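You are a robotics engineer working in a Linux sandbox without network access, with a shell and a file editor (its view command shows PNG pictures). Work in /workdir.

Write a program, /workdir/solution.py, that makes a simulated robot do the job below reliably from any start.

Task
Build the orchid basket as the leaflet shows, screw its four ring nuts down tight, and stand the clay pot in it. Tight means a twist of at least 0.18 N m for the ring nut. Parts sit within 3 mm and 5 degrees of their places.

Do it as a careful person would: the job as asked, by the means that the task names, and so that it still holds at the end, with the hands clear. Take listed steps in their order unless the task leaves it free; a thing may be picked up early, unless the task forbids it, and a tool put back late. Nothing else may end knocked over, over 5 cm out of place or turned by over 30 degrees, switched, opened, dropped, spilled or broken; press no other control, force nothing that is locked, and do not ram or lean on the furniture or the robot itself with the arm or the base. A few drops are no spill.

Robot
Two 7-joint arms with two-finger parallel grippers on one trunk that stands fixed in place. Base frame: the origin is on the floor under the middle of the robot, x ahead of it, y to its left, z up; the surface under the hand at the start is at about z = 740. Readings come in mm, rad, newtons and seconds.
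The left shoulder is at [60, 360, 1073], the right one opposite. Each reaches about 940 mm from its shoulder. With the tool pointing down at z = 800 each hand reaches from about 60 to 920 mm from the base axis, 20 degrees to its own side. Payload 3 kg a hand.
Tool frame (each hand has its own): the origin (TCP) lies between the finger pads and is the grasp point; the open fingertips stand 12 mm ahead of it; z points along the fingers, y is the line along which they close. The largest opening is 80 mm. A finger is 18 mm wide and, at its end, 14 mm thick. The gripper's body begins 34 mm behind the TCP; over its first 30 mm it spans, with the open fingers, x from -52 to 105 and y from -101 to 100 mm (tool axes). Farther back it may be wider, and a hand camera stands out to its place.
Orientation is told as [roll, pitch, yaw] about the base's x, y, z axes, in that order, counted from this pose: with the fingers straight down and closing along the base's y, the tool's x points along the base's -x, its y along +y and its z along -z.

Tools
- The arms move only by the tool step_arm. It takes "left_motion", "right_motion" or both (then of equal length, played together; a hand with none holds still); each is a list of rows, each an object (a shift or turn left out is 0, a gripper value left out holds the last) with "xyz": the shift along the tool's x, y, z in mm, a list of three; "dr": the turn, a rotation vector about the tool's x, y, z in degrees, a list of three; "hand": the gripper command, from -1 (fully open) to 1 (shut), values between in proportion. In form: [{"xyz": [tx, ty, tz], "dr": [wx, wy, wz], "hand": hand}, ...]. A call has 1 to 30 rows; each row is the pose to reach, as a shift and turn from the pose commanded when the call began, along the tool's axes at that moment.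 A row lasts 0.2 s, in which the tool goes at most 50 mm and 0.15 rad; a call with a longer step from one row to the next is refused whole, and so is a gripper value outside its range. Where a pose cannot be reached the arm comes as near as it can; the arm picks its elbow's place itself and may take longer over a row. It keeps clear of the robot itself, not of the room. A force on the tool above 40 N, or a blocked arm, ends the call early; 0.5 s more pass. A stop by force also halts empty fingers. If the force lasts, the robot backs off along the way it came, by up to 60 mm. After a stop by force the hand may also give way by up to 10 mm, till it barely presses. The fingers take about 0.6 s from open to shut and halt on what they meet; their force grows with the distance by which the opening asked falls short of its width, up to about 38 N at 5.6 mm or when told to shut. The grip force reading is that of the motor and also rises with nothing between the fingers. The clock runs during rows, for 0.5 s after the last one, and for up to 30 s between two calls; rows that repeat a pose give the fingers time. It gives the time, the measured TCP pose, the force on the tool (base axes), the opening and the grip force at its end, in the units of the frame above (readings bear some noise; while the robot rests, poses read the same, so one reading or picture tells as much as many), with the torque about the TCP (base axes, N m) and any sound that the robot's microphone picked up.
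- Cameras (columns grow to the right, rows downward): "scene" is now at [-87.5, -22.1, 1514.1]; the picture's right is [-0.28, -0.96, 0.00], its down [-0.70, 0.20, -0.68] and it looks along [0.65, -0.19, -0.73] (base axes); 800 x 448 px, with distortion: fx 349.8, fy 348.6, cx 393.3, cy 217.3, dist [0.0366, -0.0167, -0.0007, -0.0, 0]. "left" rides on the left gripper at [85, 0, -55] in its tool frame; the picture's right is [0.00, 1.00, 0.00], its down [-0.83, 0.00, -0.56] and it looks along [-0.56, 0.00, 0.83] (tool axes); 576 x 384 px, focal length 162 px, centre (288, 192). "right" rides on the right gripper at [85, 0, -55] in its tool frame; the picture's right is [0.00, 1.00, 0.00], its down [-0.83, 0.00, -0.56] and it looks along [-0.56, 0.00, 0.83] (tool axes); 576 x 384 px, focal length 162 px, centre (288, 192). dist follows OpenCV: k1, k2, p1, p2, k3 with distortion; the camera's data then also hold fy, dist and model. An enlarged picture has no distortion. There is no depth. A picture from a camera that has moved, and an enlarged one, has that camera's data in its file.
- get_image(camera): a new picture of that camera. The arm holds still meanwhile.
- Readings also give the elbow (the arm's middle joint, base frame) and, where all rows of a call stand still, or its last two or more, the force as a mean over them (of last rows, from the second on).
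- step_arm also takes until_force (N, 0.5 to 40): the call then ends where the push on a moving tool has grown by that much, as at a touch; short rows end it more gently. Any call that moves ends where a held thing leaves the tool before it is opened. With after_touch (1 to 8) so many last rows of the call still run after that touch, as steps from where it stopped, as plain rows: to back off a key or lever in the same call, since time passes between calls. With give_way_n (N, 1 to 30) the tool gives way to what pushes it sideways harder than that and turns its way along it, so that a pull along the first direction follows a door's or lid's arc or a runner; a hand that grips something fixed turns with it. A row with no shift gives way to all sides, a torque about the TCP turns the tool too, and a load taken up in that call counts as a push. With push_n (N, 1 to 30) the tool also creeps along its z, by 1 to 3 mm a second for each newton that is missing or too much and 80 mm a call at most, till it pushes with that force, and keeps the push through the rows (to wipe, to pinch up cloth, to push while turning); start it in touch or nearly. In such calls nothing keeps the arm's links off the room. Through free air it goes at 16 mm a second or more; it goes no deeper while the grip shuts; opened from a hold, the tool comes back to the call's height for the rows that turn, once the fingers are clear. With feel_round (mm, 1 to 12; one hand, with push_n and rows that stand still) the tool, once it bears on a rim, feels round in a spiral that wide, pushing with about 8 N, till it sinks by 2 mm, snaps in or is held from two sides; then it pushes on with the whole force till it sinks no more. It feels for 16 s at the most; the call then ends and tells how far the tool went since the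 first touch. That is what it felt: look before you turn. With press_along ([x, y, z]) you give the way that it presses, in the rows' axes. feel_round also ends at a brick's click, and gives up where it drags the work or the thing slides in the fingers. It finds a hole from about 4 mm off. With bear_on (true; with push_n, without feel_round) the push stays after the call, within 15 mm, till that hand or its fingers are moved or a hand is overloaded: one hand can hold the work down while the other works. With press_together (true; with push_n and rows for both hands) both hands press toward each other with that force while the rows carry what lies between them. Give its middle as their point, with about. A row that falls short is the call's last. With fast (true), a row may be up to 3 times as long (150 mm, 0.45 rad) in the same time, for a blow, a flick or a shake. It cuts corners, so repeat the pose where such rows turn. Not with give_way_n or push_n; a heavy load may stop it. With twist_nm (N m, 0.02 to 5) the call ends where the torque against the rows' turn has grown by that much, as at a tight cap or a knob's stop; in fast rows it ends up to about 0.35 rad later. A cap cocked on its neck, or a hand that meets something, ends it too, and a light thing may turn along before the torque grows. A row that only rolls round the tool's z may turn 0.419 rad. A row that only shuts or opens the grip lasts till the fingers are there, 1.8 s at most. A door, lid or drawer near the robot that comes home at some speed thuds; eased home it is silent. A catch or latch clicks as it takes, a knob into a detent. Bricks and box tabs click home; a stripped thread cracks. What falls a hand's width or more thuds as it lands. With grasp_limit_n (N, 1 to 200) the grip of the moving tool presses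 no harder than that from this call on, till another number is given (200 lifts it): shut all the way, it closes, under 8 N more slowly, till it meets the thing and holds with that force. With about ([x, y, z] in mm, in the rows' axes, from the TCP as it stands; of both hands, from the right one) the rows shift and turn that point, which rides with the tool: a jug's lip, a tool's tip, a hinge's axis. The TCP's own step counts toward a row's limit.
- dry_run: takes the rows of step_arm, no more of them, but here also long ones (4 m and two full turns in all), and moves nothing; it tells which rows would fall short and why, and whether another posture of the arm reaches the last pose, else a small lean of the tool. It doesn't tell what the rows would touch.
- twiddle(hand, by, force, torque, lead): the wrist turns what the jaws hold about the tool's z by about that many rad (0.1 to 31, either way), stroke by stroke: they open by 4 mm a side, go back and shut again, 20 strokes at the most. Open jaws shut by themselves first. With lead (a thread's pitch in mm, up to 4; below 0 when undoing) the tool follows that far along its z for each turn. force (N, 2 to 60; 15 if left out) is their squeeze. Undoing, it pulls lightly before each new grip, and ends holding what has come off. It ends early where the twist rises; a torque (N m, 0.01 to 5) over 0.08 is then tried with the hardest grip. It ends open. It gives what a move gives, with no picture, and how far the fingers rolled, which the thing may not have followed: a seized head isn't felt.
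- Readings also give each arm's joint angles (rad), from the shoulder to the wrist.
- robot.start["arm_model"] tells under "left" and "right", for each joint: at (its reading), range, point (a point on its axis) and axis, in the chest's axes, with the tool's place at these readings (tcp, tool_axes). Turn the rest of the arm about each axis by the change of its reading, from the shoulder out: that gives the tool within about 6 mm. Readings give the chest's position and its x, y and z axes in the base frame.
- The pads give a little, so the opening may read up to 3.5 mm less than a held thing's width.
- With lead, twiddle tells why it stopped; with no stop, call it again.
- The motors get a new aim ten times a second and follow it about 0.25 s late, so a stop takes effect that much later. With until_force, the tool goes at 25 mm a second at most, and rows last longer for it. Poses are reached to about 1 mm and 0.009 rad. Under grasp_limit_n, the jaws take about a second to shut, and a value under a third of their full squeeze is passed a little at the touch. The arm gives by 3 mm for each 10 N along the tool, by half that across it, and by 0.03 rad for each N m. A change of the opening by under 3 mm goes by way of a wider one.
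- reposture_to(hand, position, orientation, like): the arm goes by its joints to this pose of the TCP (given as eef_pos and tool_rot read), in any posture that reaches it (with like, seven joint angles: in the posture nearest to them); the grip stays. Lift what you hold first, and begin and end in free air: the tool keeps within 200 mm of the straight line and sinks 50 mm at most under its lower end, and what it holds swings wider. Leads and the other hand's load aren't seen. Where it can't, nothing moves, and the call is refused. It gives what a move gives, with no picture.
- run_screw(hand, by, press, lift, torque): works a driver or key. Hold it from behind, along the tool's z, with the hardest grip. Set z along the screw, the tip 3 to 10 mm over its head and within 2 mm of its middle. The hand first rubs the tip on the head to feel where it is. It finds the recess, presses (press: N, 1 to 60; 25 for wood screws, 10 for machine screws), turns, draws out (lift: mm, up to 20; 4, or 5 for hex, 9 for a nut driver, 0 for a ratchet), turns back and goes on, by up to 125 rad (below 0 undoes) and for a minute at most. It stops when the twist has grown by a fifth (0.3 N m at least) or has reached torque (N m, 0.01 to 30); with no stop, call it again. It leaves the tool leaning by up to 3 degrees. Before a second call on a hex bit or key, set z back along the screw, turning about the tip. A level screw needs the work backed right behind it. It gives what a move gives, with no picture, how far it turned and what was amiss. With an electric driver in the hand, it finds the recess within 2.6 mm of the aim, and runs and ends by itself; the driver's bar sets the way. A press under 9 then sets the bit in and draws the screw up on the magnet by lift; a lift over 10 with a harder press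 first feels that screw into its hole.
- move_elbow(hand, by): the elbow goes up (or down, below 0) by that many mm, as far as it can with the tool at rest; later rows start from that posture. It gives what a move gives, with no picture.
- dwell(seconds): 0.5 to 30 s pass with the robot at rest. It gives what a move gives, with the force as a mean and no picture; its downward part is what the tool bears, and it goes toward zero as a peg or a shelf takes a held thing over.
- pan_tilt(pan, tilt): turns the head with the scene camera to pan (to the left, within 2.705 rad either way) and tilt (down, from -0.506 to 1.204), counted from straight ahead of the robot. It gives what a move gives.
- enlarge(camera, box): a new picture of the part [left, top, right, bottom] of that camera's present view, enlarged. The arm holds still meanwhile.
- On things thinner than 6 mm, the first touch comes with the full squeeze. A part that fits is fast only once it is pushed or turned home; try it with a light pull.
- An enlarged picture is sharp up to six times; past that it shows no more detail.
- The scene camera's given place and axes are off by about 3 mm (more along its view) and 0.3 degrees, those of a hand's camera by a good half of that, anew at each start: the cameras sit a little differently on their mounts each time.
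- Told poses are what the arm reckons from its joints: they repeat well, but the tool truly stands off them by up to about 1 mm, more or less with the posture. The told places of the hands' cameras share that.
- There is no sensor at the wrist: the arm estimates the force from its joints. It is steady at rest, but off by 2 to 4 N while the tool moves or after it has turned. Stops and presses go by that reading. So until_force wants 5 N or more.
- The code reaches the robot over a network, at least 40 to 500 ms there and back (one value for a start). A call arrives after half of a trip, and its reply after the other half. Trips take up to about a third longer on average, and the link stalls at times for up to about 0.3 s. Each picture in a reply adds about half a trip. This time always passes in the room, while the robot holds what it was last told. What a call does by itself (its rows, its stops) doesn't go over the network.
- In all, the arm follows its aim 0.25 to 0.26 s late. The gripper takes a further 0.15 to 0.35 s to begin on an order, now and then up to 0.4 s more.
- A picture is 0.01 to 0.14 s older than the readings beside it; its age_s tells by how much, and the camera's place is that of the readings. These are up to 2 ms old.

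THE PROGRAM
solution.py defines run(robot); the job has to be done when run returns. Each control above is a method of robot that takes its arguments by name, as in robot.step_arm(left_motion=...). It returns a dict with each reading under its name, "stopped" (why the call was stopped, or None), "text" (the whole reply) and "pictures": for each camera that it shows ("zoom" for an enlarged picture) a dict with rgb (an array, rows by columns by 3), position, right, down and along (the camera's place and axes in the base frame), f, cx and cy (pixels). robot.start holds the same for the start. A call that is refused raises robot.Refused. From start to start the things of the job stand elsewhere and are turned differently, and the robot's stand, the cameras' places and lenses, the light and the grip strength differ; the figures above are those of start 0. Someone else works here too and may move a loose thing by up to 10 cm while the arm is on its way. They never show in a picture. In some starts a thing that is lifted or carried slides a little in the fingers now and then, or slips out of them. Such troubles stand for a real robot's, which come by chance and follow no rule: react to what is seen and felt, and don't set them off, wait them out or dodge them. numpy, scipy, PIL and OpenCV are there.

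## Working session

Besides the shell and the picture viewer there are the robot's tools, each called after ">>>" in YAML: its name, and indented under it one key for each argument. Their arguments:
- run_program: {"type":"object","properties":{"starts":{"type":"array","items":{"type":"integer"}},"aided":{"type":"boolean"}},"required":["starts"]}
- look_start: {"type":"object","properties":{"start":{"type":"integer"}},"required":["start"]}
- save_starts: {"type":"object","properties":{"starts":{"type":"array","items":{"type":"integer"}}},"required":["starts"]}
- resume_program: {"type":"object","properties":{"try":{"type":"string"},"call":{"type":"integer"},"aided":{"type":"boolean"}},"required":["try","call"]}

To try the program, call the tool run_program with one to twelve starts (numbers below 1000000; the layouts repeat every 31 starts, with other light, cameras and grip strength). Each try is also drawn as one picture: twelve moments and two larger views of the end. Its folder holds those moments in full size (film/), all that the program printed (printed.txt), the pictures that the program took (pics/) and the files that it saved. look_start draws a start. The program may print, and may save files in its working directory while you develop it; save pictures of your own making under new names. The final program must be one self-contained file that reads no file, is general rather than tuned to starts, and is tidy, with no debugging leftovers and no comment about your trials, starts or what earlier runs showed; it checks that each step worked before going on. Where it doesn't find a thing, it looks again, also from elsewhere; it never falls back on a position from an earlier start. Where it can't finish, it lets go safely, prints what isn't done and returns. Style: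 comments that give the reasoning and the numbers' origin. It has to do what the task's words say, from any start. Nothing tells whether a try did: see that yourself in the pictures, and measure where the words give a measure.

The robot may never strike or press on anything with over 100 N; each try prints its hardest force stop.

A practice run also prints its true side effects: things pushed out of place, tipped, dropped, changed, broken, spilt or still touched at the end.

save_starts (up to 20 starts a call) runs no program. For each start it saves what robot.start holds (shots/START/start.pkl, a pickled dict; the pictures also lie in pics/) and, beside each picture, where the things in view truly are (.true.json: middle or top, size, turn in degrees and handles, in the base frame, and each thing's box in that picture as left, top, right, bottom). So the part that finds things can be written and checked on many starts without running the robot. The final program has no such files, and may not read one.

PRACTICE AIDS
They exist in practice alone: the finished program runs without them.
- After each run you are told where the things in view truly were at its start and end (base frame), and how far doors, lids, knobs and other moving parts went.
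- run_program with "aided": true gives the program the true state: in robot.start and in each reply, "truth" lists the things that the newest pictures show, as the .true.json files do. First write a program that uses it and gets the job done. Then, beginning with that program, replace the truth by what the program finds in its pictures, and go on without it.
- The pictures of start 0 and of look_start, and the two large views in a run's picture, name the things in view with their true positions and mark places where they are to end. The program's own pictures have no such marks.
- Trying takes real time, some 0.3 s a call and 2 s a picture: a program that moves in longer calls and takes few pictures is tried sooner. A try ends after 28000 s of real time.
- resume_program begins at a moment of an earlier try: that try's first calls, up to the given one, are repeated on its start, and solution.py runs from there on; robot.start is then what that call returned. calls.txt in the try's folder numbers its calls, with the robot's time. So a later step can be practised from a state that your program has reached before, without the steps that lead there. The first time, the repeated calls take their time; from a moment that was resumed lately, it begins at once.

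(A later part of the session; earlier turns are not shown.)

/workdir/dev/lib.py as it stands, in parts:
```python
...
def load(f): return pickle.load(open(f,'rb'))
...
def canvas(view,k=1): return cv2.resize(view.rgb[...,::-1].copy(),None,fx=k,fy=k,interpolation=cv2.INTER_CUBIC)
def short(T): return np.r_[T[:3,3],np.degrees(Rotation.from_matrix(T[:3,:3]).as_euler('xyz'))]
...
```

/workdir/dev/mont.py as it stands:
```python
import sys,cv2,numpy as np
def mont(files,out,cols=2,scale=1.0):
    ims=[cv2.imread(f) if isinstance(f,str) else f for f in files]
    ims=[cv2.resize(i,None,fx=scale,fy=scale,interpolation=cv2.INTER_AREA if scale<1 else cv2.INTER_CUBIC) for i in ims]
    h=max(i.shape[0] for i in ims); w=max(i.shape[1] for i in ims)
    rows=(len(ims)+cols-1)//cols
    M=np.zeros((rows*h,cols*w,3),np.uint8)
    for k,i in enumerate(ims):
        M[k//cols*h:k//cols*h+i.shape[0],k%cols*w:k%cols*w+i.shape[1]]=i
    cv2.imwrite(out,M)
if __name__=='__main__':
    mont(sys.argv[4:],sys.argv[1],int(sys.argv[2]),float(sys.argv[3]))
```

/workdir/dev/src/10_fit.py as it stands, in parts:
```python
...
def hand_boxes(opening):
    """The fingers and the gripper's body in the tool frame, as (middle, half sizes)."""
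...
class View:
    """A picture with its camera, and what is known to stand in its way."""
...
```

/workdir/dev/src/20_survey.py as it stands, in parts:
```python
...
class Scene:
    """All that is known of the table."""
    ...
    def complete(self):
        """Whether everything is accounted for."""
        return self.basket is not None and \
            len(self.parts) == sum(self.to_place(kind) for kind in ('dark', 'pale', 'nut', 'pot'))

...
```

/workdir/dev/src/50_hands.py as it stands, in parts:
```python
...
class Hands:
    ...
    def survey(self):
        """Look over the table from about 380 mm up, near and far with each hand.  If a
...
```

>>> run_program:
  starts: [167,168,169,170,171,172,173,174,175,176,177,178]
  aided: false

```text
start 167: the program ran to its end; ended at 2796 s after 1301 calls; force stops 0; side effects: none; picture: runs/036_start167/film.png
truly, at the start (base frame, mm): basket floor middle [650.0, -160.0, 792.0], turned -90.0 degrees; dark slat middle [449.0, 71.0, 748.0], turned -57.0 degrees; dark slat middle [571.0, 69.0, 748.0], turned -77.0 degrees; pale slat middle [520.0, -437.0, 748.0], turned -91.0 degrees; pale slat middle [466.0, -330.0, 748.0], turned -79.0 degrees; dark slat middle [772.0, -154.0, 748.0], turned -88.0 degrees; dark slat middle [661.0, 77.0, 748.0], turned -88.0 degrees; pale slat middle [630.0, -337.0, 748.0], turned -94.0 degrees; pale slat middle [675.0, -394.0, 748.0], turned -89.0 degrees; dark slat middle [584.0, -43.0, 748.0], turned 4.0 degrees; dark slat middle [754.0, 103.0, 748.0], turned 84.0 degrees; clay pot middle [787.0, -487.0, 785.0], turned 154.0 degrees; ring nut middle [568.0, -357.0, 761.0], turned 15.0 degrees; ring nut middle [534.0, -156.0, 761.0], turned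 -39.0 degrees; ring nut middle [394.0, -325.0, 761.0], turned 128.0 degrees; ring nut middle [435.0, -78.0, 761.0], turned -36.0 degrees
truly, at the end (base frame, mm): basket floor middle [434.0, 141.0, 792.0], turned -123.0 degrees; dark slat middle [399.0, 86.0, 796.0], turned -33.0 degrees; dark slat middle [469.0, 197.0, 796.0], turned -33.0 degrees; pale slat middle [490.0, 106.0, 812.0], turned -123.0 degrees; pale slat middle [379.0, 177.0, 812.0], turned -122.0 degrees; dark slat middle [399.0, 86.0, 828.0], turned -33.0 degrees; dark slat middle [399.0, 86.0, 764.0], turned -32.0 degrees; pale slat middle [490.0, 106.0, 780.0], turned -122.0 degrees; pale slat middle [379.0, 177.0, 780.0], turned -122.0 degrees; dark slat middle [469.0, 197.0, 764.0], turned 147.0 degrees; dark slat middle [469.0, 197.0, 828.0], turned 147.0 degrees; clay pot middle [766.0, -516.0, 782.0], turned -142.0 degrees; ring nut middle [414.0, 232.0, 857.0], turned 139.0 degrees; ring nut middle [343.0, 121.0, 857.0], turned 120.0 degrees; ring nut middle [525.0, 161.0, 857.0], turned -53.0 degrees; ring nut middle [454.0, 50.0, 857.0], turned -54.0 degrees
Trying again: the pot part slipped out of the fingers
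Trying again: no pot part is to be had
Trying again: no pot part is to be had
Trying again: no pot part is to be had
Trying again: no pot part is to be had
Trying again: no pot part is to be had
Trying again: no pot part is to be had
Trying again: no pot part is to be had
Trying again: no pot part is to be had
Trying again: no pot part is to be had
Trying again: no pot part is to be had
Trying again: no pot part is to be had
Trying again: no pot part is to be had
Trying again: no pot part is to be had
Trying again: no pot part is to be had
Trying again: no pot part is to be had
Trying again: no pot part is to be had
Trying again: no pot part is to be had
Trying again: no pot part is to be had
Not done: 1 pot to stand in the middle

start 168: the program ran to its end; ended at 1349 s after 779 calls; force stops 0; side effects: none; picture: runs/036_start168/film.png
truly, at the start (base frame, mm): basket floor middle [697.0, -226.0, 792.0], turned 74.0 degrees; dark slat middle [450.0, -156.0, 748.0], turned 116.0 degrees; dark slat middle [542.0, 33.0, 748.0], turned -24.0 degrees; pale slat middle [553.0, -462.0, 748.0], turned 106.0 degrees; pale slat middle [709.0, -535.0, 748.0], turned 39.0 degrees; dark slat middle [658.0, -4.0, 748.0], turned -97.0 degrees; dark slat middle [704.0, 55.0, 748.0], turned -92.0 degrees; pale slat middle [415.0, -434.0, 748.0], turned -108.0 degrees; pale slat middle [717.0, -415.0, 748.0], turned 171.0 degrees; dark slat middle [770.0, 34.0, 748.0], turned -96.0 degrees; dark slat middle [833.0, -6.0, 748.0], turned -83.0 degrees; clay pot middle [875.0, -524.0, 785.0], turned -4.0 degrees; ring nut middle [564.0, -174.0, 761.0], turned 154.0 degrees; ring nut middle [596.0, -64.0, 761.0], turned -164.0 degrees; ring nut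 middle [831.0, -268.0, 761.0], turned -4.0 degrees; ring nut middle [563.0, -232.0, 761.0], turned -96.0 degrees
truly, at the end (base frame, mm): basket floor middle [441.0, 53.0, 792.0], turned 30.0 degrees; dark slat middle [384.0, 19.0, 764.0], turned 120.0 degrees; dark slat middle [498.0, 86.0, 764.0], turned 120.0 degrees; pale slat middle [474.0, -5.0, 780.0], turned 30.0 degrees; pale slat middle [408.0, 109.0, 812.0], turned 30.0 degrees; dark slat middle [498.0, 86.0, 796.0], turned -60.0 degrees; dark slat middle [384.0, 19.0, 796.0], turned -60.0 degrees; pale slat middle [474.0, -4.0, 812.0], turned -150.0 degrees; pale slat middle [408.0, 109.0, 780.0], turned -150.0 degrees; dark slat middle [498.0, 86.0, 828.0], turned -60.0 degrees; dark slat middle [384.0, 20.0, 828.0], turned -60.0 degrees; clay pot middle [441.0, 53.0, 809.0], turned 137.0 degrees; ring nut middle [351.0, 76.0, 857.0], turned -67.0 degrees; ring nut middle [418.0, -38.0, 857.0], turned -84.0 degrees; ring nut middle [532.0, 29.0, 857.0], turned 112.0 degrees; ring nut middle [465.0, 143.0, 857.0], turned -71.0 degrees
Trying again: the pot part is not where it was
The basket is built.

start 169: the program ran to its end; ended at 1469 s after 841 calls; force stops 0; side effects: none; picture: runs/036_start169/film.png
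truly, at the start (base frame, mm): basket floor middle [647.0, -130.0, 792.0], turned -90.0 degrees; dark slat middle [406.0, 4.0, 748.0], turned 52.0 degrees; dark slat middle [578.0, 167.0, 748.0], turned -88.0 degrees; pale slat middle [472.0, -343.0, 748.0], turned -82.0 degrees; pale slat middle [552.0, -363.0, 748.0], turned 115.0 degrees; dark slat middle [639.0, 152.0, 748.0], turned -97.0 degrees; dark slat middle [766.0, -221.0, 748.0], turned 100.0 degrees; pale slat middle [620.0, -329.0, 748.0], turned -91.0 degrees; pale slat middle [700.0, -391.0, 748.0], turned -88.0 degrees; dark slat middle [449.0, 179.0, 748.0], turned -81.0 degrees; dark slat middle [716.0, 119.0, 748.0], turned 90.0 degrees; clay pot middle [830.0, -410.0, 785.0], turned 158.0 degrees; ring nut middle [418.0, -264.0, 761.0], turned 46.0 degrees; ring nut middle [449.0, -198.0, 761.0], turned -87.0 degrees; ring nut middle [525.0, -135.0, 761.0], turned -61.0 degrees; ring nut middle [503.0, -4.0, 761.0], turned 54.0 degrees
truly, at the end (base frame, mm): basket floor middle [596.0, -30.0, 792.0], turned -124.0 degrees; dark slat middle [559.0, -84.0, 796.0], turned 146.0 degrees; dark slat middle [632.0, 25.0, 796.0], turned -34.0 degrees; pale slat middle [541.0, 6.0, 812.0], turned -124.0 degrees; pale slat middle [650.0, -66.0, 780.0], turned 56.0 degrees; dark slat middle [632.0, 25.0, 764.0], turned -34.0 degrees; dark slat middle [632.0, 25.0, 828.0], turned -34.0 degrees; pale slat middle [541.0, 7.0, 780.0], turned -124.0 degrees; pale slat middle [650.0, -67.0, 812.0], turned 56.0 degrees; dark slat middle [559.0, -84.0, 828.0], turned 146.0 degrees; dark slat middle [559.0, -85.0, 764.0], turned 146.0 degrees; clay pot middle [597.0, -32.0, 809.0], turned -54.0 degrees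; ring nut middle [614.0, -121.0, 857.0], turned 100.0 degrees; ring nut middle [577.0, 62.0, 857.0], turned -64.0 degrees; ring nut middle [504.0, -48.0, 857.0], turned 93.0 degrees; ring nut middle [687.0, -11.0, 857.0], turned -56.0 degrees
Trying again: the right arm did not arrive (stopped in row 9 (right hand): the held thing left the tool; the commanded pose is now the measured one)
Trying again: the nut part did not come down on the table
The basket is built.

start 170: the program ran to its end; ended at 1232 s after 767 calls; force stops 0; side effects: none; picture: runs/036_start170/film.png
truly, at the start (base frame, mm): basket floor middle [716.0, -176.0, 792.0], turned 96.0 degrees; dark slat middle [410.0, 104.0, 748.0], turned 60.0 degrees; dark slat middle [621.0, 157.0, 748.0], turned -100.0 degrees; pale slat middle [466.0, -404.0, 748.0], turned 65.0 degrees; pale slat middle [461.0, -154.0, 748.0], turned -151.0 degrees; dark slat middle [675.0, 115.0, 748.0], turned -90.0 degrees; dark slat middle [724.0, 65.0, 748.0], turned -85.0 degrees; pale slat middle [673.0, -383.0, 748.0], turned -78.0 degrees; pale slat middle [581.0, -347.0, 748.0], turned 78.0 degrees; dark slat middle [784.0, 145.0, 748.0], turned -93.0 degrees; dark slat middle [834.0, 124.0, 748.0], turned -90.0 degrees; clay pot middle [811.0, -347.0, 785.0], turned 90.0 degrees; ring nut middle [471.0, -57.0, 761.0], turned 141.0 degrees; ring nut middle [585.0, -123.0, 761.0], turned 111.0 degrees; ring nut middle [540.0, 29.0, 761.0], turned 162.0 degrees; ring nut middle [658.0, -42.0, 761.0], turned -91.0 degrees
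truly, at the end (base frame, mm): basket floor middle [421.0, 51.0, 792.0], turned 58.0 degrees; dark slat middle [386.0, -6.0, 764.0], turned -32.0 degrees; dark slat middle [455.0, 106.0, 764.0], turned 148.0 degrees; pale slat middle [365.0, 85.0, 812.0], turned 58.0 degrees; pale slat middle [365.0, 85.0, 780.0], turned 58.0 degrees; dark slat middle [386.0, -6.0, 796.0], turned 148.0 degrees; dark slat middle [455.0, 106.0, 796.0], turned -31.0 degrees; pale slat middle [477.0, 16.0, 812.0], turned 58.0 degrees; pale slat middle [477.0, 16.0, 780.0], turned 58.0 degrees; dark slat middle [387.0, -5.0, 828.0], turned 148.0 degrees; dark slat middle [455.0, 107.0, 828.0], turned -32.0 degrees; clay pot middle [421.0, 51.0, 809.0], turned 59.0 degrees; ring nut middle [512.0, 72.0, 857.0], turned -61.0 degrees; ring nut middle [399.0, 141.0, 857.0], turned 121.0 degrees; ring nut middle [330.0, 29.0, 857.0], turned -78.0 degrees; ring nut middle [442.0, -40.0, 857.0], turned -92.0 degrees
The basket is built.

start 171: the program ran to its end; ended at 1312 s after 732 calls; force stops 0; side effects: none; picture: runs/036_start171/film.png
truly, at the start (base frame, mm): basket floor middle [665.0, -84.0, 792.0], turned -106.0 degrees; dark slat middle [577.0, 168.0, 748.0], turned -97.0 degrees; dark slat middle [647.0, 141.0, 748.0], turned -105.0 degrees; pale slat middle [376.0, -195.0, 748.0], turned 114.0 degrees; pale slat middle [632.0, -423.0, 748.0], turned -86.0 degrees; dark slat middle [501.0, -93.0, 748.0], turned 76.0 degrees; dark slat middle [735.0, 156.0, 748.0], turned -93.0 degrees; pale slat middle [684.0, -349.0, 748.0], turned -92.0 degrees; pale slat middle [751.0, -290.0, 748.0], turned -95.0 degrees; dark slat middle [819.0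, -33.0, 748.0], turned -90.0 degrees; dark slat middle [856.0, 208.0, 748.0], turned 127.0 degrees; clay pot middle [907.0, -429.0, 785.0], turned -37.0 degrees; ring nut middle [393.0, 6.0, 761.0], turned -144.0 degrees; ring nut middle [612.0, -228.0, 761.0], turned -65.0 degrees; ring nut middle [804.0, -258.0, 761.0], turned -134.0 degrees; ring nut middle [551.0, -228.0, 761.0], turned 174.0 degrees
truly, at the end (base frame, mm): basket floor middle [568.0, -23.0, 792.0], turned -142.0 degrees; dark slat middle [516.0, -63.0, 764.0], turned -52.0 degrees; dark slat middle [620.0, 17.0, 764.0], turned -52.0 degrees; pale slat middle [528.0, 29.0, 812.0], turned 38.0 degrees; pale slat middle [609.0, -75.0, 812.0], turned 38.0 degrees; dark slat middle [620.0, 17.0, 796.0], turned 128.0 degrees; dark slat middle [516.0, -63.0, 796.0], turned -52.0 degrees; pale slat middle [528.0, 29.0, 780.0], turned -142.0 degrees; pale slat middle [609.0, -75.0, 780.0], turned -142.0 degrees; dark slat middle [620.0, 17.0, 828.0], turned -52.0 degrees; dark slat middle [516.0, -63.0, 828.0], turned 128.0 degrees; clay pot middle [568.0, -24.0, 809.0], turned 93.0 degrees; ring nut middle [476.0, -11.0, 857.0], turned -83.0 degrees; ring nut middle [556.0, -116.0, 857.0], turned 89.0 degrees; ring nut middle [661.0, -35.0, 857.0], turned -60.0 degrees; ring nut middle [580.0, 69.0, 857.0], turned -66.0 degrees
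The basket is built.

start 172: the program ran to its end; ended at 1390 s after 752 calls; force stops 0; side effects: none; picture: runs/036_start172/film.png
truly, at the start (base frame, mm): basket floor middle [676.0, -135.0, 792.0], turned 106.0 degrees; dark slat middle [428.0, 111.0, 748.0], turned -15.0 degrees; dark slat middle [578.0, 150.0, 748.0], turned 112.0 degrees; pale slat middle [555.0, -331.0, 748.0], turned -90.0 degrees; pale slat middle [946.0, -371.0, 748.0], turned -21.0 degrees; dark slat middle [685.0, 110.0, 748.0], turned -93.0 degrees; dark slat middle [725.0, 115.0, 748.0], turned -90.0 degrees; pale slat middle [672.0, -331.0, 748.0], turned -89.0 degrees; pale slat middle [723.0, -356.0, 748.0], turned -98.0 degrees; dark slat middle [488.0, -45.0, 748.0], turned 120.0 degrees; dark slat middle [789.0, 61.0, 748.0], turned -114.0 degrees; clay pot middle [465.0, -286.0, 785.0], turned 71.0 degrees; ring nut middle [520.0, -154.0, 761.0], turned 159.0 degrees; ring nut middle [796.0, -303.0, 761.0], turned -27.0 degrees; ring nut middle [671.0, 2.0, 761.0], turned 170.0 degrees; ring nut middle [623.0, -344.0, 761.0], turned -114.0 degrees
truly, at the end (base frame, mm): basket floor middle [414.0, 13.0, 792.0], turned 80.0 degrees; dark slat middle [402.0, -51.0, 764.0], turned -10.0 degrees; dark slat middle [424.0, 78.0, 764.0], turned -10.0 degrees; pale slat middle [349.0, 24.0, 812.0], turned 80.0 degrees; pale slat middle [479.0, 3.0, 812.0], turned 80.0 degrees; dark slat middle [403.0, -51.0, 796.0], turned 170.0 degrees; dark slat middle [425.0, 78.0, 796.0], turned 170.0 degrees; pale slat middle [349.0, 24.0, 780.0], turned 80.0 degrees; pale slat middle [479.0, 2.0, 780.0], turned -99.0 degrees; dark slat middle [403.0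, -51.0, 828.0], turned -10.0 degrees; dark slat middle [425.0, 78.0, 828.0], turned -10.0 degrees; clay pot middle [415.0, 13.0, 809.0], turned -134.0 degrees; ring nut middle [360.0, 89.0, 857.0], turned 141.0 degrees; ring nut middle [490.0, 67.0, 857.0], turned 128.0 degrees; ring nut middle [338.0, -41.0, 857.0], turned 115.0 degrees; ring nut middle [468.0, -63.0, 857.0], turned -67.0 degrees
The basket is built.

start 173: the program ran to its end; ended at 1261 s after 671 calls; force stops 0; side effects: none; picture: runs/036_start173/film.png
truly, at the start (base frame, mm): basket floor middle [710.0, -72.0, 792.0], turned -97.0 degrees; dark slat middle [391.0, 38.0, 748.0], turned 48.0 degrees; dark slat middle [526.0, 79.0, 748.0], turned -62.0 degrees; pale slat middle [505.0, -145.0, 748.0], turned 50.0 degrees; pale slat middle [543.0, -313.0, 748.0], turned 112.0 degrees; dark slat middle [677.0, 148.0, 748.0], turned -91.0 degrees; dark slat middle [728.0, 146.0, 748.0], turned -88.0 degrees; pale slat middle [611.0, -314.0, 748.0], turned -92.0 degrees; pale slat middle [714.0, -261.0, 748.0], turned -87.0 degrees; dark slat middle [769.0, 122.0, 748.0], turned -92.0 degrees; dark slat middle [883.0, 184.0, 748.0], turned 48.0 degrees; clay pot middle [835.0, -412.0, 785.0], turned -117.0 degrees; ring nut middle [666.0, -216.0, 761.0], turned 103.0 degrees; ring nut middle [830.0, 48.0, 761.0], turned 150.0 degrees; ring nut middle [567.0, -440.0, 761.0], turned -29.0 degrees; ring nut middle [771.0, -196.0, 761.0], turned 126.0 degrees
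truly, at the end (base frame, mm): basket floor middle [536.0, 37.0, 792.0], turned -104.0 degrees; dark slat middle [520.0, -27.0, 764.0], turned -14.0 degrees; dark slat middle [552.0, 101.0, 796.0], turned -14.0 degrees; pale slat middle [600.0, 22.0, 780.0], turned 76.0 degrees; pale slat middle [472.0, 53.0, 780.0], turned 76.0 degrees; dark slat middle [552.0, 102.0, 764.0], turned -14.0 degrees; dark slat middle [520.0, -26.0, 796.0], turned -14.0 degrees; pale slat middle [472.0, 53.0, 812.0], turned -104.0 degrees; pale slat middle [600.0, 21.0, 812.0], turned -104.0 degrees; dark slat middle [552.0, 101.0, 828.0], turned -14.0 degrees; dark slat middle [520.0, -26.0, 828.0], turned -14.0 degrees; clay pot middle [835.0, -412.0, 785.0], turned -117.0 degrees; ring nut middle [568.0, -76.0, 747.0], turned -32.0 degrees; ring nut middle [488.0, 117.0, 857.0], turned -47.0 degrees; ring nut middle [584.0, -43.0, 857.0], turned -78.0 degrees; ring nut middle [456.0, -11.0, 857.0], turned 109.0 degrees
Trying again: the floor part slipped out of the fingers
Trying again: the right arm did not arrive (stopped in row 24 (right hand): the held thing left the tool; the commanded pose is now the measured one)
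Trying again: no fallen nut part is to be had
Trying again: no fallen nut part is to be had
Trying again: no fallen nut part is to be had
Trying again: no fallen nut part is to be had
Trying again: no fallen nut part is to be had
Trying again: no fallen nut part is to be had
Trying again: no fallen nut part is to be had
Trying again: no fallen nut part is to be had
Trying again: no fallen nut part is to be had
Trying again: no fallen nut part is to be had
Trying again: no fallen nut part is to be had
Trying again: no fallen nut part is to be had
Trying again: no fallen nut part is to be had
Trying again: no fallen nut part is to be had
Trying again: no fallen nut part is to be had
Trying again: no fallen nut part is to be had
Trying again: no fallen nut part is to be had
Trying again: no fallen nut part is to be had
Trying again: no fallen nut part is to be had
Not done: 4 nuts to screw tight, 1 pot to stand in the middle

start 174: the program ran to its end; ended at 1327 s after 760 calls; force stops 0; side effects: none; picture: runs/036_start174/film.png
truly, at the start (base frame, mm): basket floor middle [629.0, -146.0, 792.0], turned 6.0 degrees; dark slat middle [473.0, 162.0, 748.0], turned -57.0 degrees; dark slat middle [617.0, 120.0, 748.0], turned -96.0 degrees; pale slat middle [566.0, -450.0, 748.0], turned 163.0 degrees; pale slat middle [496.0, -321.0, 748.0], turned 48.0 degrees; dark slat middle [681.0, 88.0, 748.0], turned -91.0 degrees; dark slat middle [739.0, 105.0, 748.0], turned -89.0 degrees; pale slat middle [770.0, -95.0, 748.0], turned 106.0 degrees; pale slat middle [690.0, -372.0, 748.0], turned -84.0 degrees; dark slat middle [780.0, 144.0, 748.0], turned -91.0 degrees; dark slat middle [828.0, 109.0, 748.0], turned -97.0 degrees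; clay pot middle [870.0, -410.0, 785.0], turned -139.0 degrees; ring nut middle [574.0, -30.0, 761.0], turned -24.0 degrees; ring nut middle [780.0, -275.0, 761.0], turned -3.0 degrees; ring nut middle [455.0, -111.0, 761.0], turned 148.0 degrees; ring nut middle [835.0, -6.0, 761.0], turned -62.0 degrees
truly, at the end (base frame, mm): basket floor middle [478.0, -3.0, 792.0], turned -8.0 degrees; dark slat middle [543.0, -13.0, 764.0], turned -98.0 degrees; dark slat middle [412.0, 6.0, 764.0], turned -98.0 degrees; pale slat middle [487.0, 62.0, 812.0], turned 172.0 degrees; pale slat middle [487.0, 62.0, 780.0], turned -8.0 degrees; dark slat middle [543.0, -13.0, 796.0], turned -98.0 degrees; dark slat middle [412.0, 6.0, 796.0], turned -98.0 degrees; pale slat middle [468.0, -69.0, 780.0], turned 172.0 degrees; pale slat middle [468.0, -68.0, 812.0], turned -8.0 degrees; dark slat middle [543.0, -13.0, 828.0], turned -98.0 degrees; dark slat middle [413.0, 6.0, 828.0], turned -98.0 degrees; clay pot middle [477.0, -2.0, 809.0], turned -55.0 degrees; ring nut middle [422.0, 71.0, 857.0], turned -45.0 degrees; ring nut middle [553.0, 53.0, 857.0], turned 118.0 degrees; ring nut middle [534.0, -78.0, 857.0], turned 116.0 degrees; ring nut middle [403.0, -59.0, 857.0], turned 113.0 degrees
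The basket is built.

start 175: the program ran to its end; ended at 1218 s after 749 calls; force stops 0; side effects: none; picture: runs/036_start175/film.png
truly, at the start (base frame, mm): basket floor middle [704.0, -76.0, 792.0], turned -96.0 degrees; dark slat middle [482.0, -25.0, 748.0], turned 138.0 degrees; dark slat middle [474.0, 103.0, 748.0], turned 14.0 degrees; pale slat middle [537.0, -237.0, 748.0], turned 93.0 degrees; pale slat middle [635.0, -320.0, 748.0], turned -94.0 degrees; dark slat middle [674.0, 210.0, 748.0], turned -81.0 degrees; dark slat middle [758.0, 132.0, 748.0], turned -66.0 degrees; pale slat middle [675.0, -335.0, 748.0], turned -90.0 degrees; pale slat middle [733.0, -282.0, 748.0], turned 104.0 degrees; dark slat middle [608.0, 167.0, 748.0], turned -87.0 degrees; dark slat middle [839.0, 145.0, 748.0], turned -84.0 degrees; clay pot middle [849.0, -417.0, 785.0], turned -26.0 degrees; ring nut middle [581.0, -330.0, 761.0], turned 93.0 degrees; ring nut middle [826.0, -11.0, 761.0], turned -5.0 degrees; ring nut middle [591.0, -198.0, 761.0], turned 136.0 degrees; ring nut middle [793.0, -313.0, 761.0], turned -109.0 degrees
truly, at the end (base frame, mm): basket floor middle [437.0, 11.0, 792.0], turned -133.0 degrees; dark slat middle [482.0, 59.0, 796.0], turned 137.0 degrees; dark slat middle [482.0, 59.0, 764.0], turned 136.0 degrees; pale slat middle [485.0, -34.0, 780.0], turned 47.0 degrees; pale slat middle [389.0, 56.0, 780.0], turned -133.0 degrees; dark slat middle [392.0, -37.0, 796.0], turned -43.0 degrees; dark slat middle [482.0, 59.0, 828.0], turned -43.0 degrees; pale slat middle [389.0, 56.0, 812.0], turned -133.0 degrees; pale slat middle [485.0, -34.0, 812.0], turned -133.0 degrees; dark slat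 middle [392.0, -37.0, 764.0], turned -43.0 degrees; dark slat middle [392.0, -37.0, 828.0], turned -43.0 degrees; clay pot middle [436.0, 11.0, 809.0], turned 110.0 degrees; ring nut middle [440.0, -82.0, 857.0], turned 100.0 degrees; ring nut middle [530.0, 14.0, 857.0], turned 115.0 degrees; ring nut middle [435.0, 104.0, 857.0], turned -61.0 degrees; ring nut middle [344.0, 9.0, 857.0], turned 111.0 degrees
The basket is built.

start 176: the program ran to its end; ended at 1813 s after 756 calls; force stops 0; side effects: none; picture: runs/036_start176/film.png
truly, at the start (base frame, mm): basket floor middle [649.0, -126.0, 792.0], turned -92.0 degrees; dark slat middle [422.0, 160.0, 748.0], turned -128.0 degrees; dark slat middle [558.0, 152.0, 748.0], turned 115.0 degrees; pale slat middle [454.0, -410.0, 748.0], turned -165.0 degrees; pale slat middle [442.0, -115.0, 748.0], turned 86.0 degrees; dark slat middle [633.0, 113.0, 748.0], turned -87.0 degrees; dark slat middle [685.0, 143.0, 748.0], turned -90.0 degrees; pale slat middle [645.0, -349.0, 748.0], turned -77.0 degrees; pale slat middle [769.0, -121.0, 748.0], turned 83.0 degrees; dark slat middle [726.0, 123.0, 748.0], turned -95.0 degrees; dark slat middle [792.0, 129.0, 748.0], turned -94.0 degrees; clay pot middle [765.0, -335.0, 785.0], turned 90.0 degrees; ring nut middle [522.0, -252.0, 761.0], turned 53.0 degrees; ring nut middle [428.0, -272.0, 761.0], turned 61.0 degrees; ring nut middle [535.0, 13.0, 761.0], turned -175.0 degrees; ring nut middle [563.0, -307.0, 761.0], turned -137.0 degrees
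truly, at the end (base frame, mm): basket floor middle [519.0, -27.0, 792.0], turned -92.0 degrees; dark slat middle [516.0, -93.0, 796.0], turned 178.0 degrees; dark slat middle [516.0, -93.0, 764.0], turned 178.0 degrees; pale slat middle [454.0, -410.0, 748.0], turned -165.0 degrees; pale slat middle [453.0, -25.0, 780.0], turned 88.0 degrees; dark slat middle [521.0, 39.0, 764.0], turned -2.0 degrees; dark slat middle [521.0, 39.0, 796.0], turned -2.0 degrees; pale slat middle [453.0, -24.0, 812.0], turned 88.0 degrees; pale slat middle [585.0, -29.0, 780.0], turned 88.0 degrees; dark slat middle [726.0, 123.0, 748.0], turned -95.0 degrees; dark slat middle [792.0, 129.0, 748.0], turned -94.0 degrees; clay pot middle [765.0, -335.0, 785.0], turned 90.0 degrees; ring nut middle [522.0, -252.0, 761.0], turned 53.0 degrees; ring nut middle [428.0, -272.0, 761.0], turned 61.0 degrees; ring nut middle [507.0, 127.0, 761.0], turned -125.0 degrees; ring nut middle [563.0, -307.0, 761.0], turned -137.0 degrees
Trying again: no pale part is to be had
Trying again: no pale part is to be had
Trying again: no pale part is to be had
Trying again: no pale part is to be had
Trying again: no pale part is to be had
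Trying again: no pale part is to be had
Trying again: no pale part is to be had
Trying again: no pale part is to be had
Trying again: no pale part is to be had
Trying again: no pale part is to be had
Trying again: no pale part is to be had
Trying again: no pale part is to be had
Trying again: no pale part is to be had
Trying again: no pale part is to be had
Trying again: no pale part is to be had
Trying again: no pale part is to be had
Trying again: no pale part is to be had
Trying again: no pale part is to be had
Trying again: no pale part is to be had
Not done: 3 slats to put on, 4 nuts to screw tight, 1 pot to stand in the middle

start 177: the program ran to its end; ended at 1254 s after 773 calls; force stops 0; side effects: none; picture: runs/036_start177/film.png
truly, at the start (base frame, mm): basket floor middle [741.0, -101.0, 792.0], turned -103.0 degrees; dark slat middle [470.0, -37.0, 748.0], turned -168.0 degrees; dark slat middle [532.0, 89.0, 748.0], turned 123.0 degrees; pale slat middle [465.0, -327.0, 748.0], turned -146.0 degrees; pale slat middle [621.0, -308.0, 748.0], turned -95.0 degrees; dark slat middle [661.0, 108.0, 748.0], turned -86.0 degrees; dark slat middle [714.0, 155.0, 748.0], turned -88.0 degrees; pale slat middle [760.0, -295.0, 748.0], turned -89.0 degrees; pale slat middle [704.0, -359.0, 748.0], turned -105.0 degrees; dark slat middle [768.0, 99.0, 748.0], turned -85.0 degrees; dark slat middle [812.0, 105.0, 748.0], turned -90.0 degrees; clay pot middle [867.0, -423.0, 785.0], turned 158.0 degrees; ring nut middle [456.0, -180.0, 761.0], turned -78.0 degrees; ring nut middle [503.0, -231.0, 761.0], turned 102.0 degrees; ring nut middle [557.0, -433.0, 761.0], turned 98.0 degrees; ring nut middle [616.0, -139.0, 761.0],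 turned -72.0 degrees
truly, at the end (base frame, mm): basket floor middle [466.0, -15.0, 792.0], turned -142.0 degrees; dark slat middle [517.0, 25.0, 764.0], turned -52.0 degrees; dark slat middle [517.0, 26.0, 796.0], turned -51.0 degrees; pale slat middle [425.0, 36.0, 812.0], turned -142.0 degrees; pale slat middle [507.0, -67.0, 780.0], turned -141.0 degrees; dark slat middle [414.0, -56.0, 764.0], turned -51.0 degrees; dark slat middle [414.0, -56.0, 796.0], turned -52.0 degrees; pale slat middle [425.0, 36.0, 780.0], turned -142.0 degrees; pale slat middle [507.0, -67.0, 812.0], turned -141.0 degrees; dark slat middle [517.0, 25.0, 828.0], turned -52.0 degrees; dark slat middle [415.0, -56.0, 828.0], turned -52.0 degrees; clay pot middle [465.0, -17.0, 809.0], turned -74.0 degrees; ring nut middle [476.0, 77.0, 857.0], turned -62.0 degrees; ring nut middle [558.0, -26.0, 857.0], turned 107.0 degrees; ring nut middle [373.0, -5.0, 857.0], turned -74.0 degrees; ring nut middle [455.0, -108.0, 857.0], turned 92.0 degrees
Trying again: the floor part did not come down on the table
Trying again: the floor part did not come down on the table
Trying again: the pot part is not where it was
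The basket is built.

start 178: the program ran to its end; ended at 1333 s after 753 calls; force stops 0; side effects: none; picture: runs/036_start178/film.png
truly, at the start (base frame, mm): basket floor middle [684.0, -133.0, 792.0], turned -89.0 degrees; dark slat middle [578.0, 149.0, 748.0], turned -100.0 degrees; dark slat middle [443.0, -87.0, 748.0], turned -38.0 degrees; pale slat middle [561.0, -361.0, 748.0], turned -88.0 degrees; pale slat middle [621.0, -325.0, 748.0], turned -97.0 degrees; dark slat middle [686.0, 81.0, 748.0], turned -89.0 degrees; dark slat middle [734.0, 133.0, 748.0], turned -86.0 degrees; pale slat middle [667.0, -348.0, 748.0], turned -93.0 degrees; pale slat middle [845.0, -451.0, 748.0], turned -5.0 degrees; dark slat middle [791.0, 94.0, 748.0], turned -84.0 degrees; dark slat middle [925.0, 218.0, 748.0], turned 106.0 degrees; clay pot middle [759.0, -305.0, 785.0], turned 98.0 degrees; ring nut middle [807.0, -26.0, 761.0], turned 98.0 degrees; ring nut middle [505.0, 96.0, 761.0], turned 104.0 degrees; ring nut middle [512.0, -260.0, 761.0], turned -172.0 degrees; ring nut middle [483.0, -208.0, 761.0], turned 113.0 degrees
truly, at the end (base frame, mm): basket floor middle [388.0, -34.0, 792.0], turned -113.0 degrees; dark slat middle [413.0, 27.0, 764.0], turned 157.0 degrees; dark slat middle [362.0, -95.0, 764.0], turned -23.0 degrees; pale slat middle [327.0, -8.0, 780.0], turned -113.0 degrees; pale slat middle [448.0, -60.0, 780.0], turned 67.0 degrees; dark slat middle [362.0, -95.0, 796.0], turned 157.0 degrees; dark slat middle [413.0, 27.0, 796.0], turned 157.0 degrees; pale slat middle [327.0, -8.0, 812.0], turned -113.0 degrees; pale slat middle [449.0, -60.0, 812.0], turned -113.0 degrees; dark slat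 middle [363.0, -95.0, 828.0], turned 157.0 degrees; dark slat middle [413.0, 26.0, 828.0], turned -23.0 degrees; clay pot middle [387.0, -34.0, 809.0], turned 74.0 degrees; ring nut middle [353.0, 52.0, 857.0], turned 134.0 degrees; ring nut middle [302.0, -69.0, 857.0], turned 103.0 degrees; ring nut middle [423.0, -121.0, 857.0], turned -68.0 degrees; ring nut middle [474.0, 1.0, 857.0], turned 122.0 degrees
The basket is built.
```

```bash
cd /workdir/runs; ls 036_start176 036_start176/pics | head -20; ls 036_start176/pics | wc -l; tail -5 036_start176/calls.txt | cut -c1-250
```

```text
036_start176:
calls.txt
film
film.png
pics
printed.txt
solution.py

036_start176/pics:
000_left.json
000_left.png
000_right.json
000_right.png
000_scene.json
000_scene.png
004_zoom.json
004_zoom.png
006_zoom.json
006_zoom.png
010_zoom.json
506
752 1791.8 s step_arm
753 1791.9 s enlarge
754 1794.4 s step_arm
755 1794.5 s enlarge
756 1812.6 s step_arm
```

View /workdir/runs/036_start176/film.png

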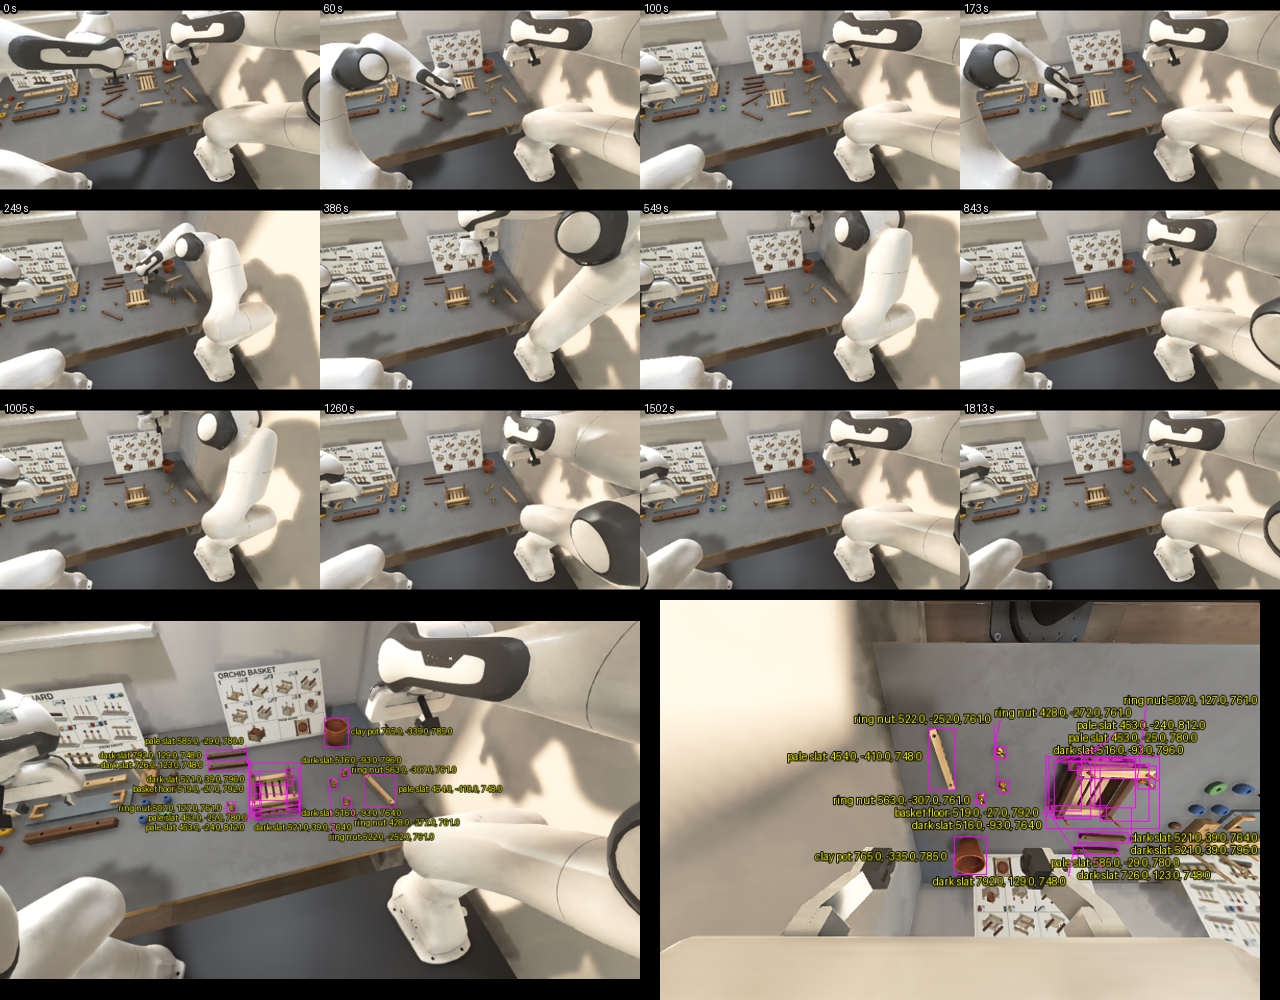

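```bash
cd /workdir/dev; cat lib.py | head -60; cat ../runs/036_start176/pics/004_zoom.json; head -16 ../runs/036_start176/calls.txt
```

```text
import glob,pickle,sys,time
sys.path.insert(0,'/workdir/dev')
from mont import mont
exec(''.join(open(f).read() for f in sorted(glob.glob('/workdir/dev/src/*.py'))))
np.set_printoptions(precision=2,suppress=True,linewidth=200)
def load(f): return pickle.load(open(f,'rb'))
def tool(d):
    T=np.eye(4); T[:3,:3]=d['R']; T[:3,3]=d['p']; return T
def tpose(t):
    z={'b':740,'c':t['centre'][2]-45,'r':t['centre'][2]-21}.get(t['name'][0],t['centre'][2])
    return flat(*t['centre'][:2],z,math.radians(t['yaw']))
def draw(im,view,shape,T,col=(0,255,0),k=1):
    P,N,W=edge_points(view,shape,T)
    for u,n,w in zip(view.project(P),N,W):
        u=(u+.5)*k-.5
        cv2.circle(im,(int(u[0]*16+.5),int(u[1]*16+.5)),8,(255,0,255) if w.any() else col,-1,cv2.LINE_AA,4)
def canvas(view,k=1): return cv2.resize(view.rgb[...,::-1].copy(),None,fx=k,fy=k,interpolation=cv2.INTER_CUBIC)
def short(T): return np.r_[T[:3,3],np.degrees(Rotation.from_matrix(T[:3,:3]).as_euler('xyz'))]
def surveys():
    fs=glob.glob('/workdir/runs/01[367]_start*/survey.pkl')
    return {int(f.split('start')[1].split('/')[0])%31:f for f in fs}
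def pv(run,n,err=None):
    """view, tool, truth of a picture logged by the Spy"""
    d=load(glob.glob(f'/workdir/runs/{run:03d}_*/p{n}.pkl')[0] if isinstance(run,int) else f'{run}/p{n}.pkl'); pic=d['pic']; pic['rgb']=cv2.imdecode(d['png'],1)
    T=pose(d['pos']); T[:3,:3]=Rotation.from_euler('xyz',d['rot']).as_matrix()@DOWN[:3,:3]
    v=View(pic,[(T,hand_boxes(d['opening']))])
    if err is not None: v.eye-=T[:3,:3]@np.array(err)
    return v,T,d['truth']
def tnear(tr,word,xy): return min((t for t in tr if word in t['name']),key=lambda t:math.hypot(t['centre'][0]-xy[0],t['centre'][1]-xy[1]))
def errs(run):
    import re
    l=[l for l in open(f'{run}/log.txt') if '  calibrate' in l and 'None' not in l][-1]
    v=[float(x) for x in re.findall(r'-?\d+\.\d*',l.split('calibrate')[1])]; return {'r':v[:3],'l':v[3:]}
def pvc(run,n):
    run=f'/workdir/runs/{run}'
    side=[l.split()[2] for l in open(f'{run}/calls.log') if l.split()[0]==str(n)][0]
    return pv(run,n,errs(run)[side])
def crop(v,P,shape=None,f=None,k=4,r=200):
    u=((v.project(np.asarray(P,float))+.5)*k).astype(int)+r; im=canvas(v,k)
    if shape is not None: draw(im,v,shape,f,k=k)
    im=cv2.copyMakeBorder(im,r,r,r,r,0); u=np.clip(u,r,np.array(im.shape[1::-1])-r); return im[u[1]-r:u[1]+r,u[0]-r:u[0]+r]
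{"position": [478.0, -261.1, 1149.2], "right": [0.0016, 1.0, -0.0002], "down": [0.9557, -0.0015, 0.2944], "along": [0.2944, -0.0006, -0.9557], "f": 299.2, "cx": 288.0, "cy": 304.6, "age_s": 0.131}1 3.4 s step_arm
2 5.4 s step_arm
3 5.5 s enlarge
4 8.0 s step_arm
5 8.1 s enlarge
6 10.6 s step_arm
7 13.8 s step_arm
8 13.9 s enlarge
9 16.4 s step_arm
10 16.5 s enlarge
11 27.6 s step_arm
12 27.8 s enlarge
13 29.3 s step_arm
14 30.1 s step_arm
15 35.6 s step_arm
16 36.8 s step_arm
```

```bash
cd /workdir/dev; cat >> lib.py <<'EOF'
import json,os
def pj(run,n,opening=80):
    """view and tool of a picture saved by the sandbox"""
    p=f'/workdir/runs/{run}/pics/{n:03d}_zoom'; d=json.load(open(p+'.json')); d['rgb']=cv2.imread(p+'.png')[...,::-1].copy()
    C=np.array([d['right'],d['down'],d['along']]); L=np.array([[0,1,0],[-.829,0,-.559],[-.559,0,.829]])
    T=np.eye(4); T[:3,:3]=Rotation.from_matrix(C.T@L).as_matrix(); T[:3,3]=d['position']-T[:3,:3]@(85,0,-55)
    return View(d,[(T,hand_boxes(opening))]),T
def zooms(run): return sorted(int(os.path.basename(f).split('_')[0]) for f in glob.glob(f'/workdir/runs/{run}/pics/*_zoom.png'))
EOF
export OMP_NUM_THREADS=1 OPENBLAS_NUM_THREADS=1; cat > /tmp/a.py <<'EOF'
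from lib import *
run='036_start176'; Z=zooms(run); print(Z[:8])
V=[pj(run,n)[0] for n in Z[:4]]
S=Scene(); S.survey(V,False)
print(S.wall,S.front,S.complete()); 
for p in S.parts: print(p.kind,short(p.frame)[[0,1,5]],round(p.quality,2))
for f,h in S.leaflets+S.strangers:
    if f[1,3]<0: print(short(f),np.array(h))
cv2.imwrite('/workdir/v/a.png',np.vstack([np.hstack([canvas(v) for v in V[:2]]),np.hstack([canvas(v) for v in V[2:]])]))
EOF
PYTHONPATH=. python /tmp/a.py
```

```text
Traceback (most recent call last):
  File "/tmp/a.py", line 1, in <module>
    from lib import *
  File "/workdir/dev/lib.py", line 3, in <module>
    from mont import mont
  File "/workdir/dev/mont.py", line 1, in <module>
    import sys,cv2,numpy as np
ModuleNotFoundError: No module named 'cv2'
```

View /workdir/v/a.png

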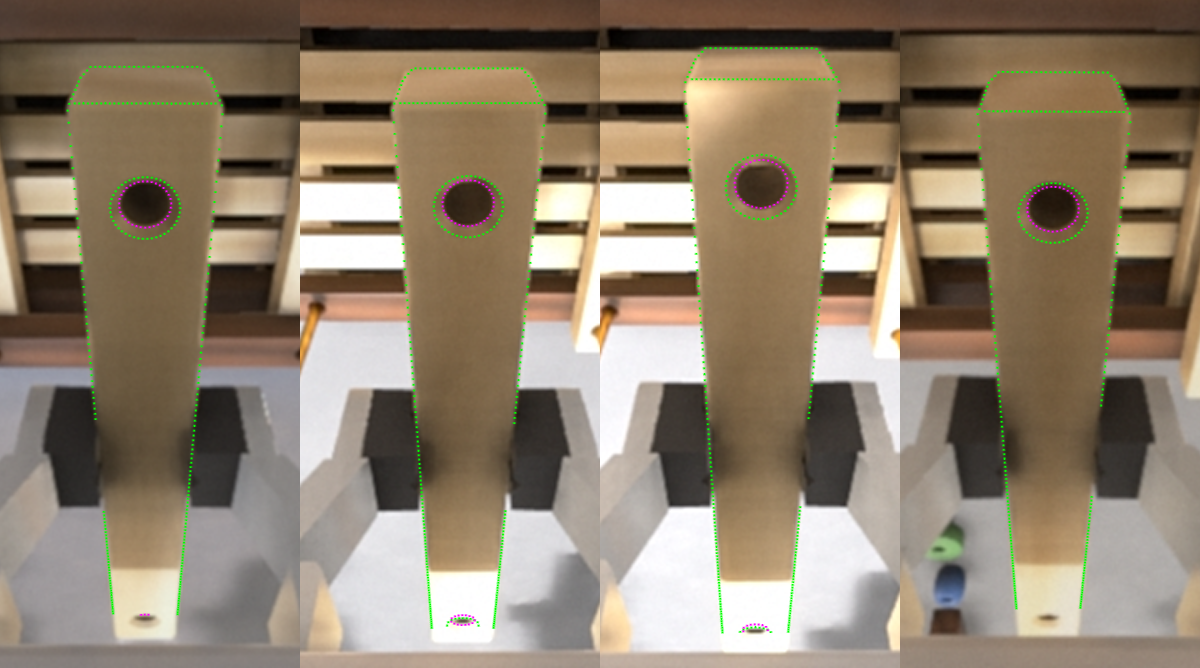

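```bash
cd /workdir/dev; export OMP_NUM_THREADS=1 OPENBLAS_NUM_THREADS=1; cp /tmp/a.py t_a.py; python t_a.py
```

```text
[4, 6, 10, 13, 16, 31, 47, 65]
-525.9683003984749 255.08429900243416 True
dark [422.22 161.78  51.91] 0.92
dark [684.93 145.17  90.43] 0.9
dark [792.14 130.78  86.42] 0.88
pale [ 645.5  -349.18  102.79] 0.87
pale [ 443.13 -112.65   86.46] 0.87
pale [ 770.08 -119.33   82.84] 0.86
dark [634.   114.22  92.8 ] 0.86
nut [ 521.7  -252.85   54.08] 0.83
dark [558.95 154.41 114.7 ] 0.82
pot [ 764.9  -335.32   -0.  ] 0.81
nut [535.27  10.74  10.05] 0.78
nut [ 428.08 -272.4    59.66] 0.75
dark [726.82 124.73  84.86] 0.74
nut [ 562.33 -307.92   45.84] 0.74
pale [834.59 488.8   89.92] 0.49
[ 929.07 -110.01  858.69    0.     22.92   -0.06] [ 50. 218. 150.]
[929.36 -76.75 858.69   0.    22.92  -0.08] [ 50. 219. 150.]
[ 453.9  -413.59  759.21    0.      0.     15.15] [83.67 12.81 19.21]
```

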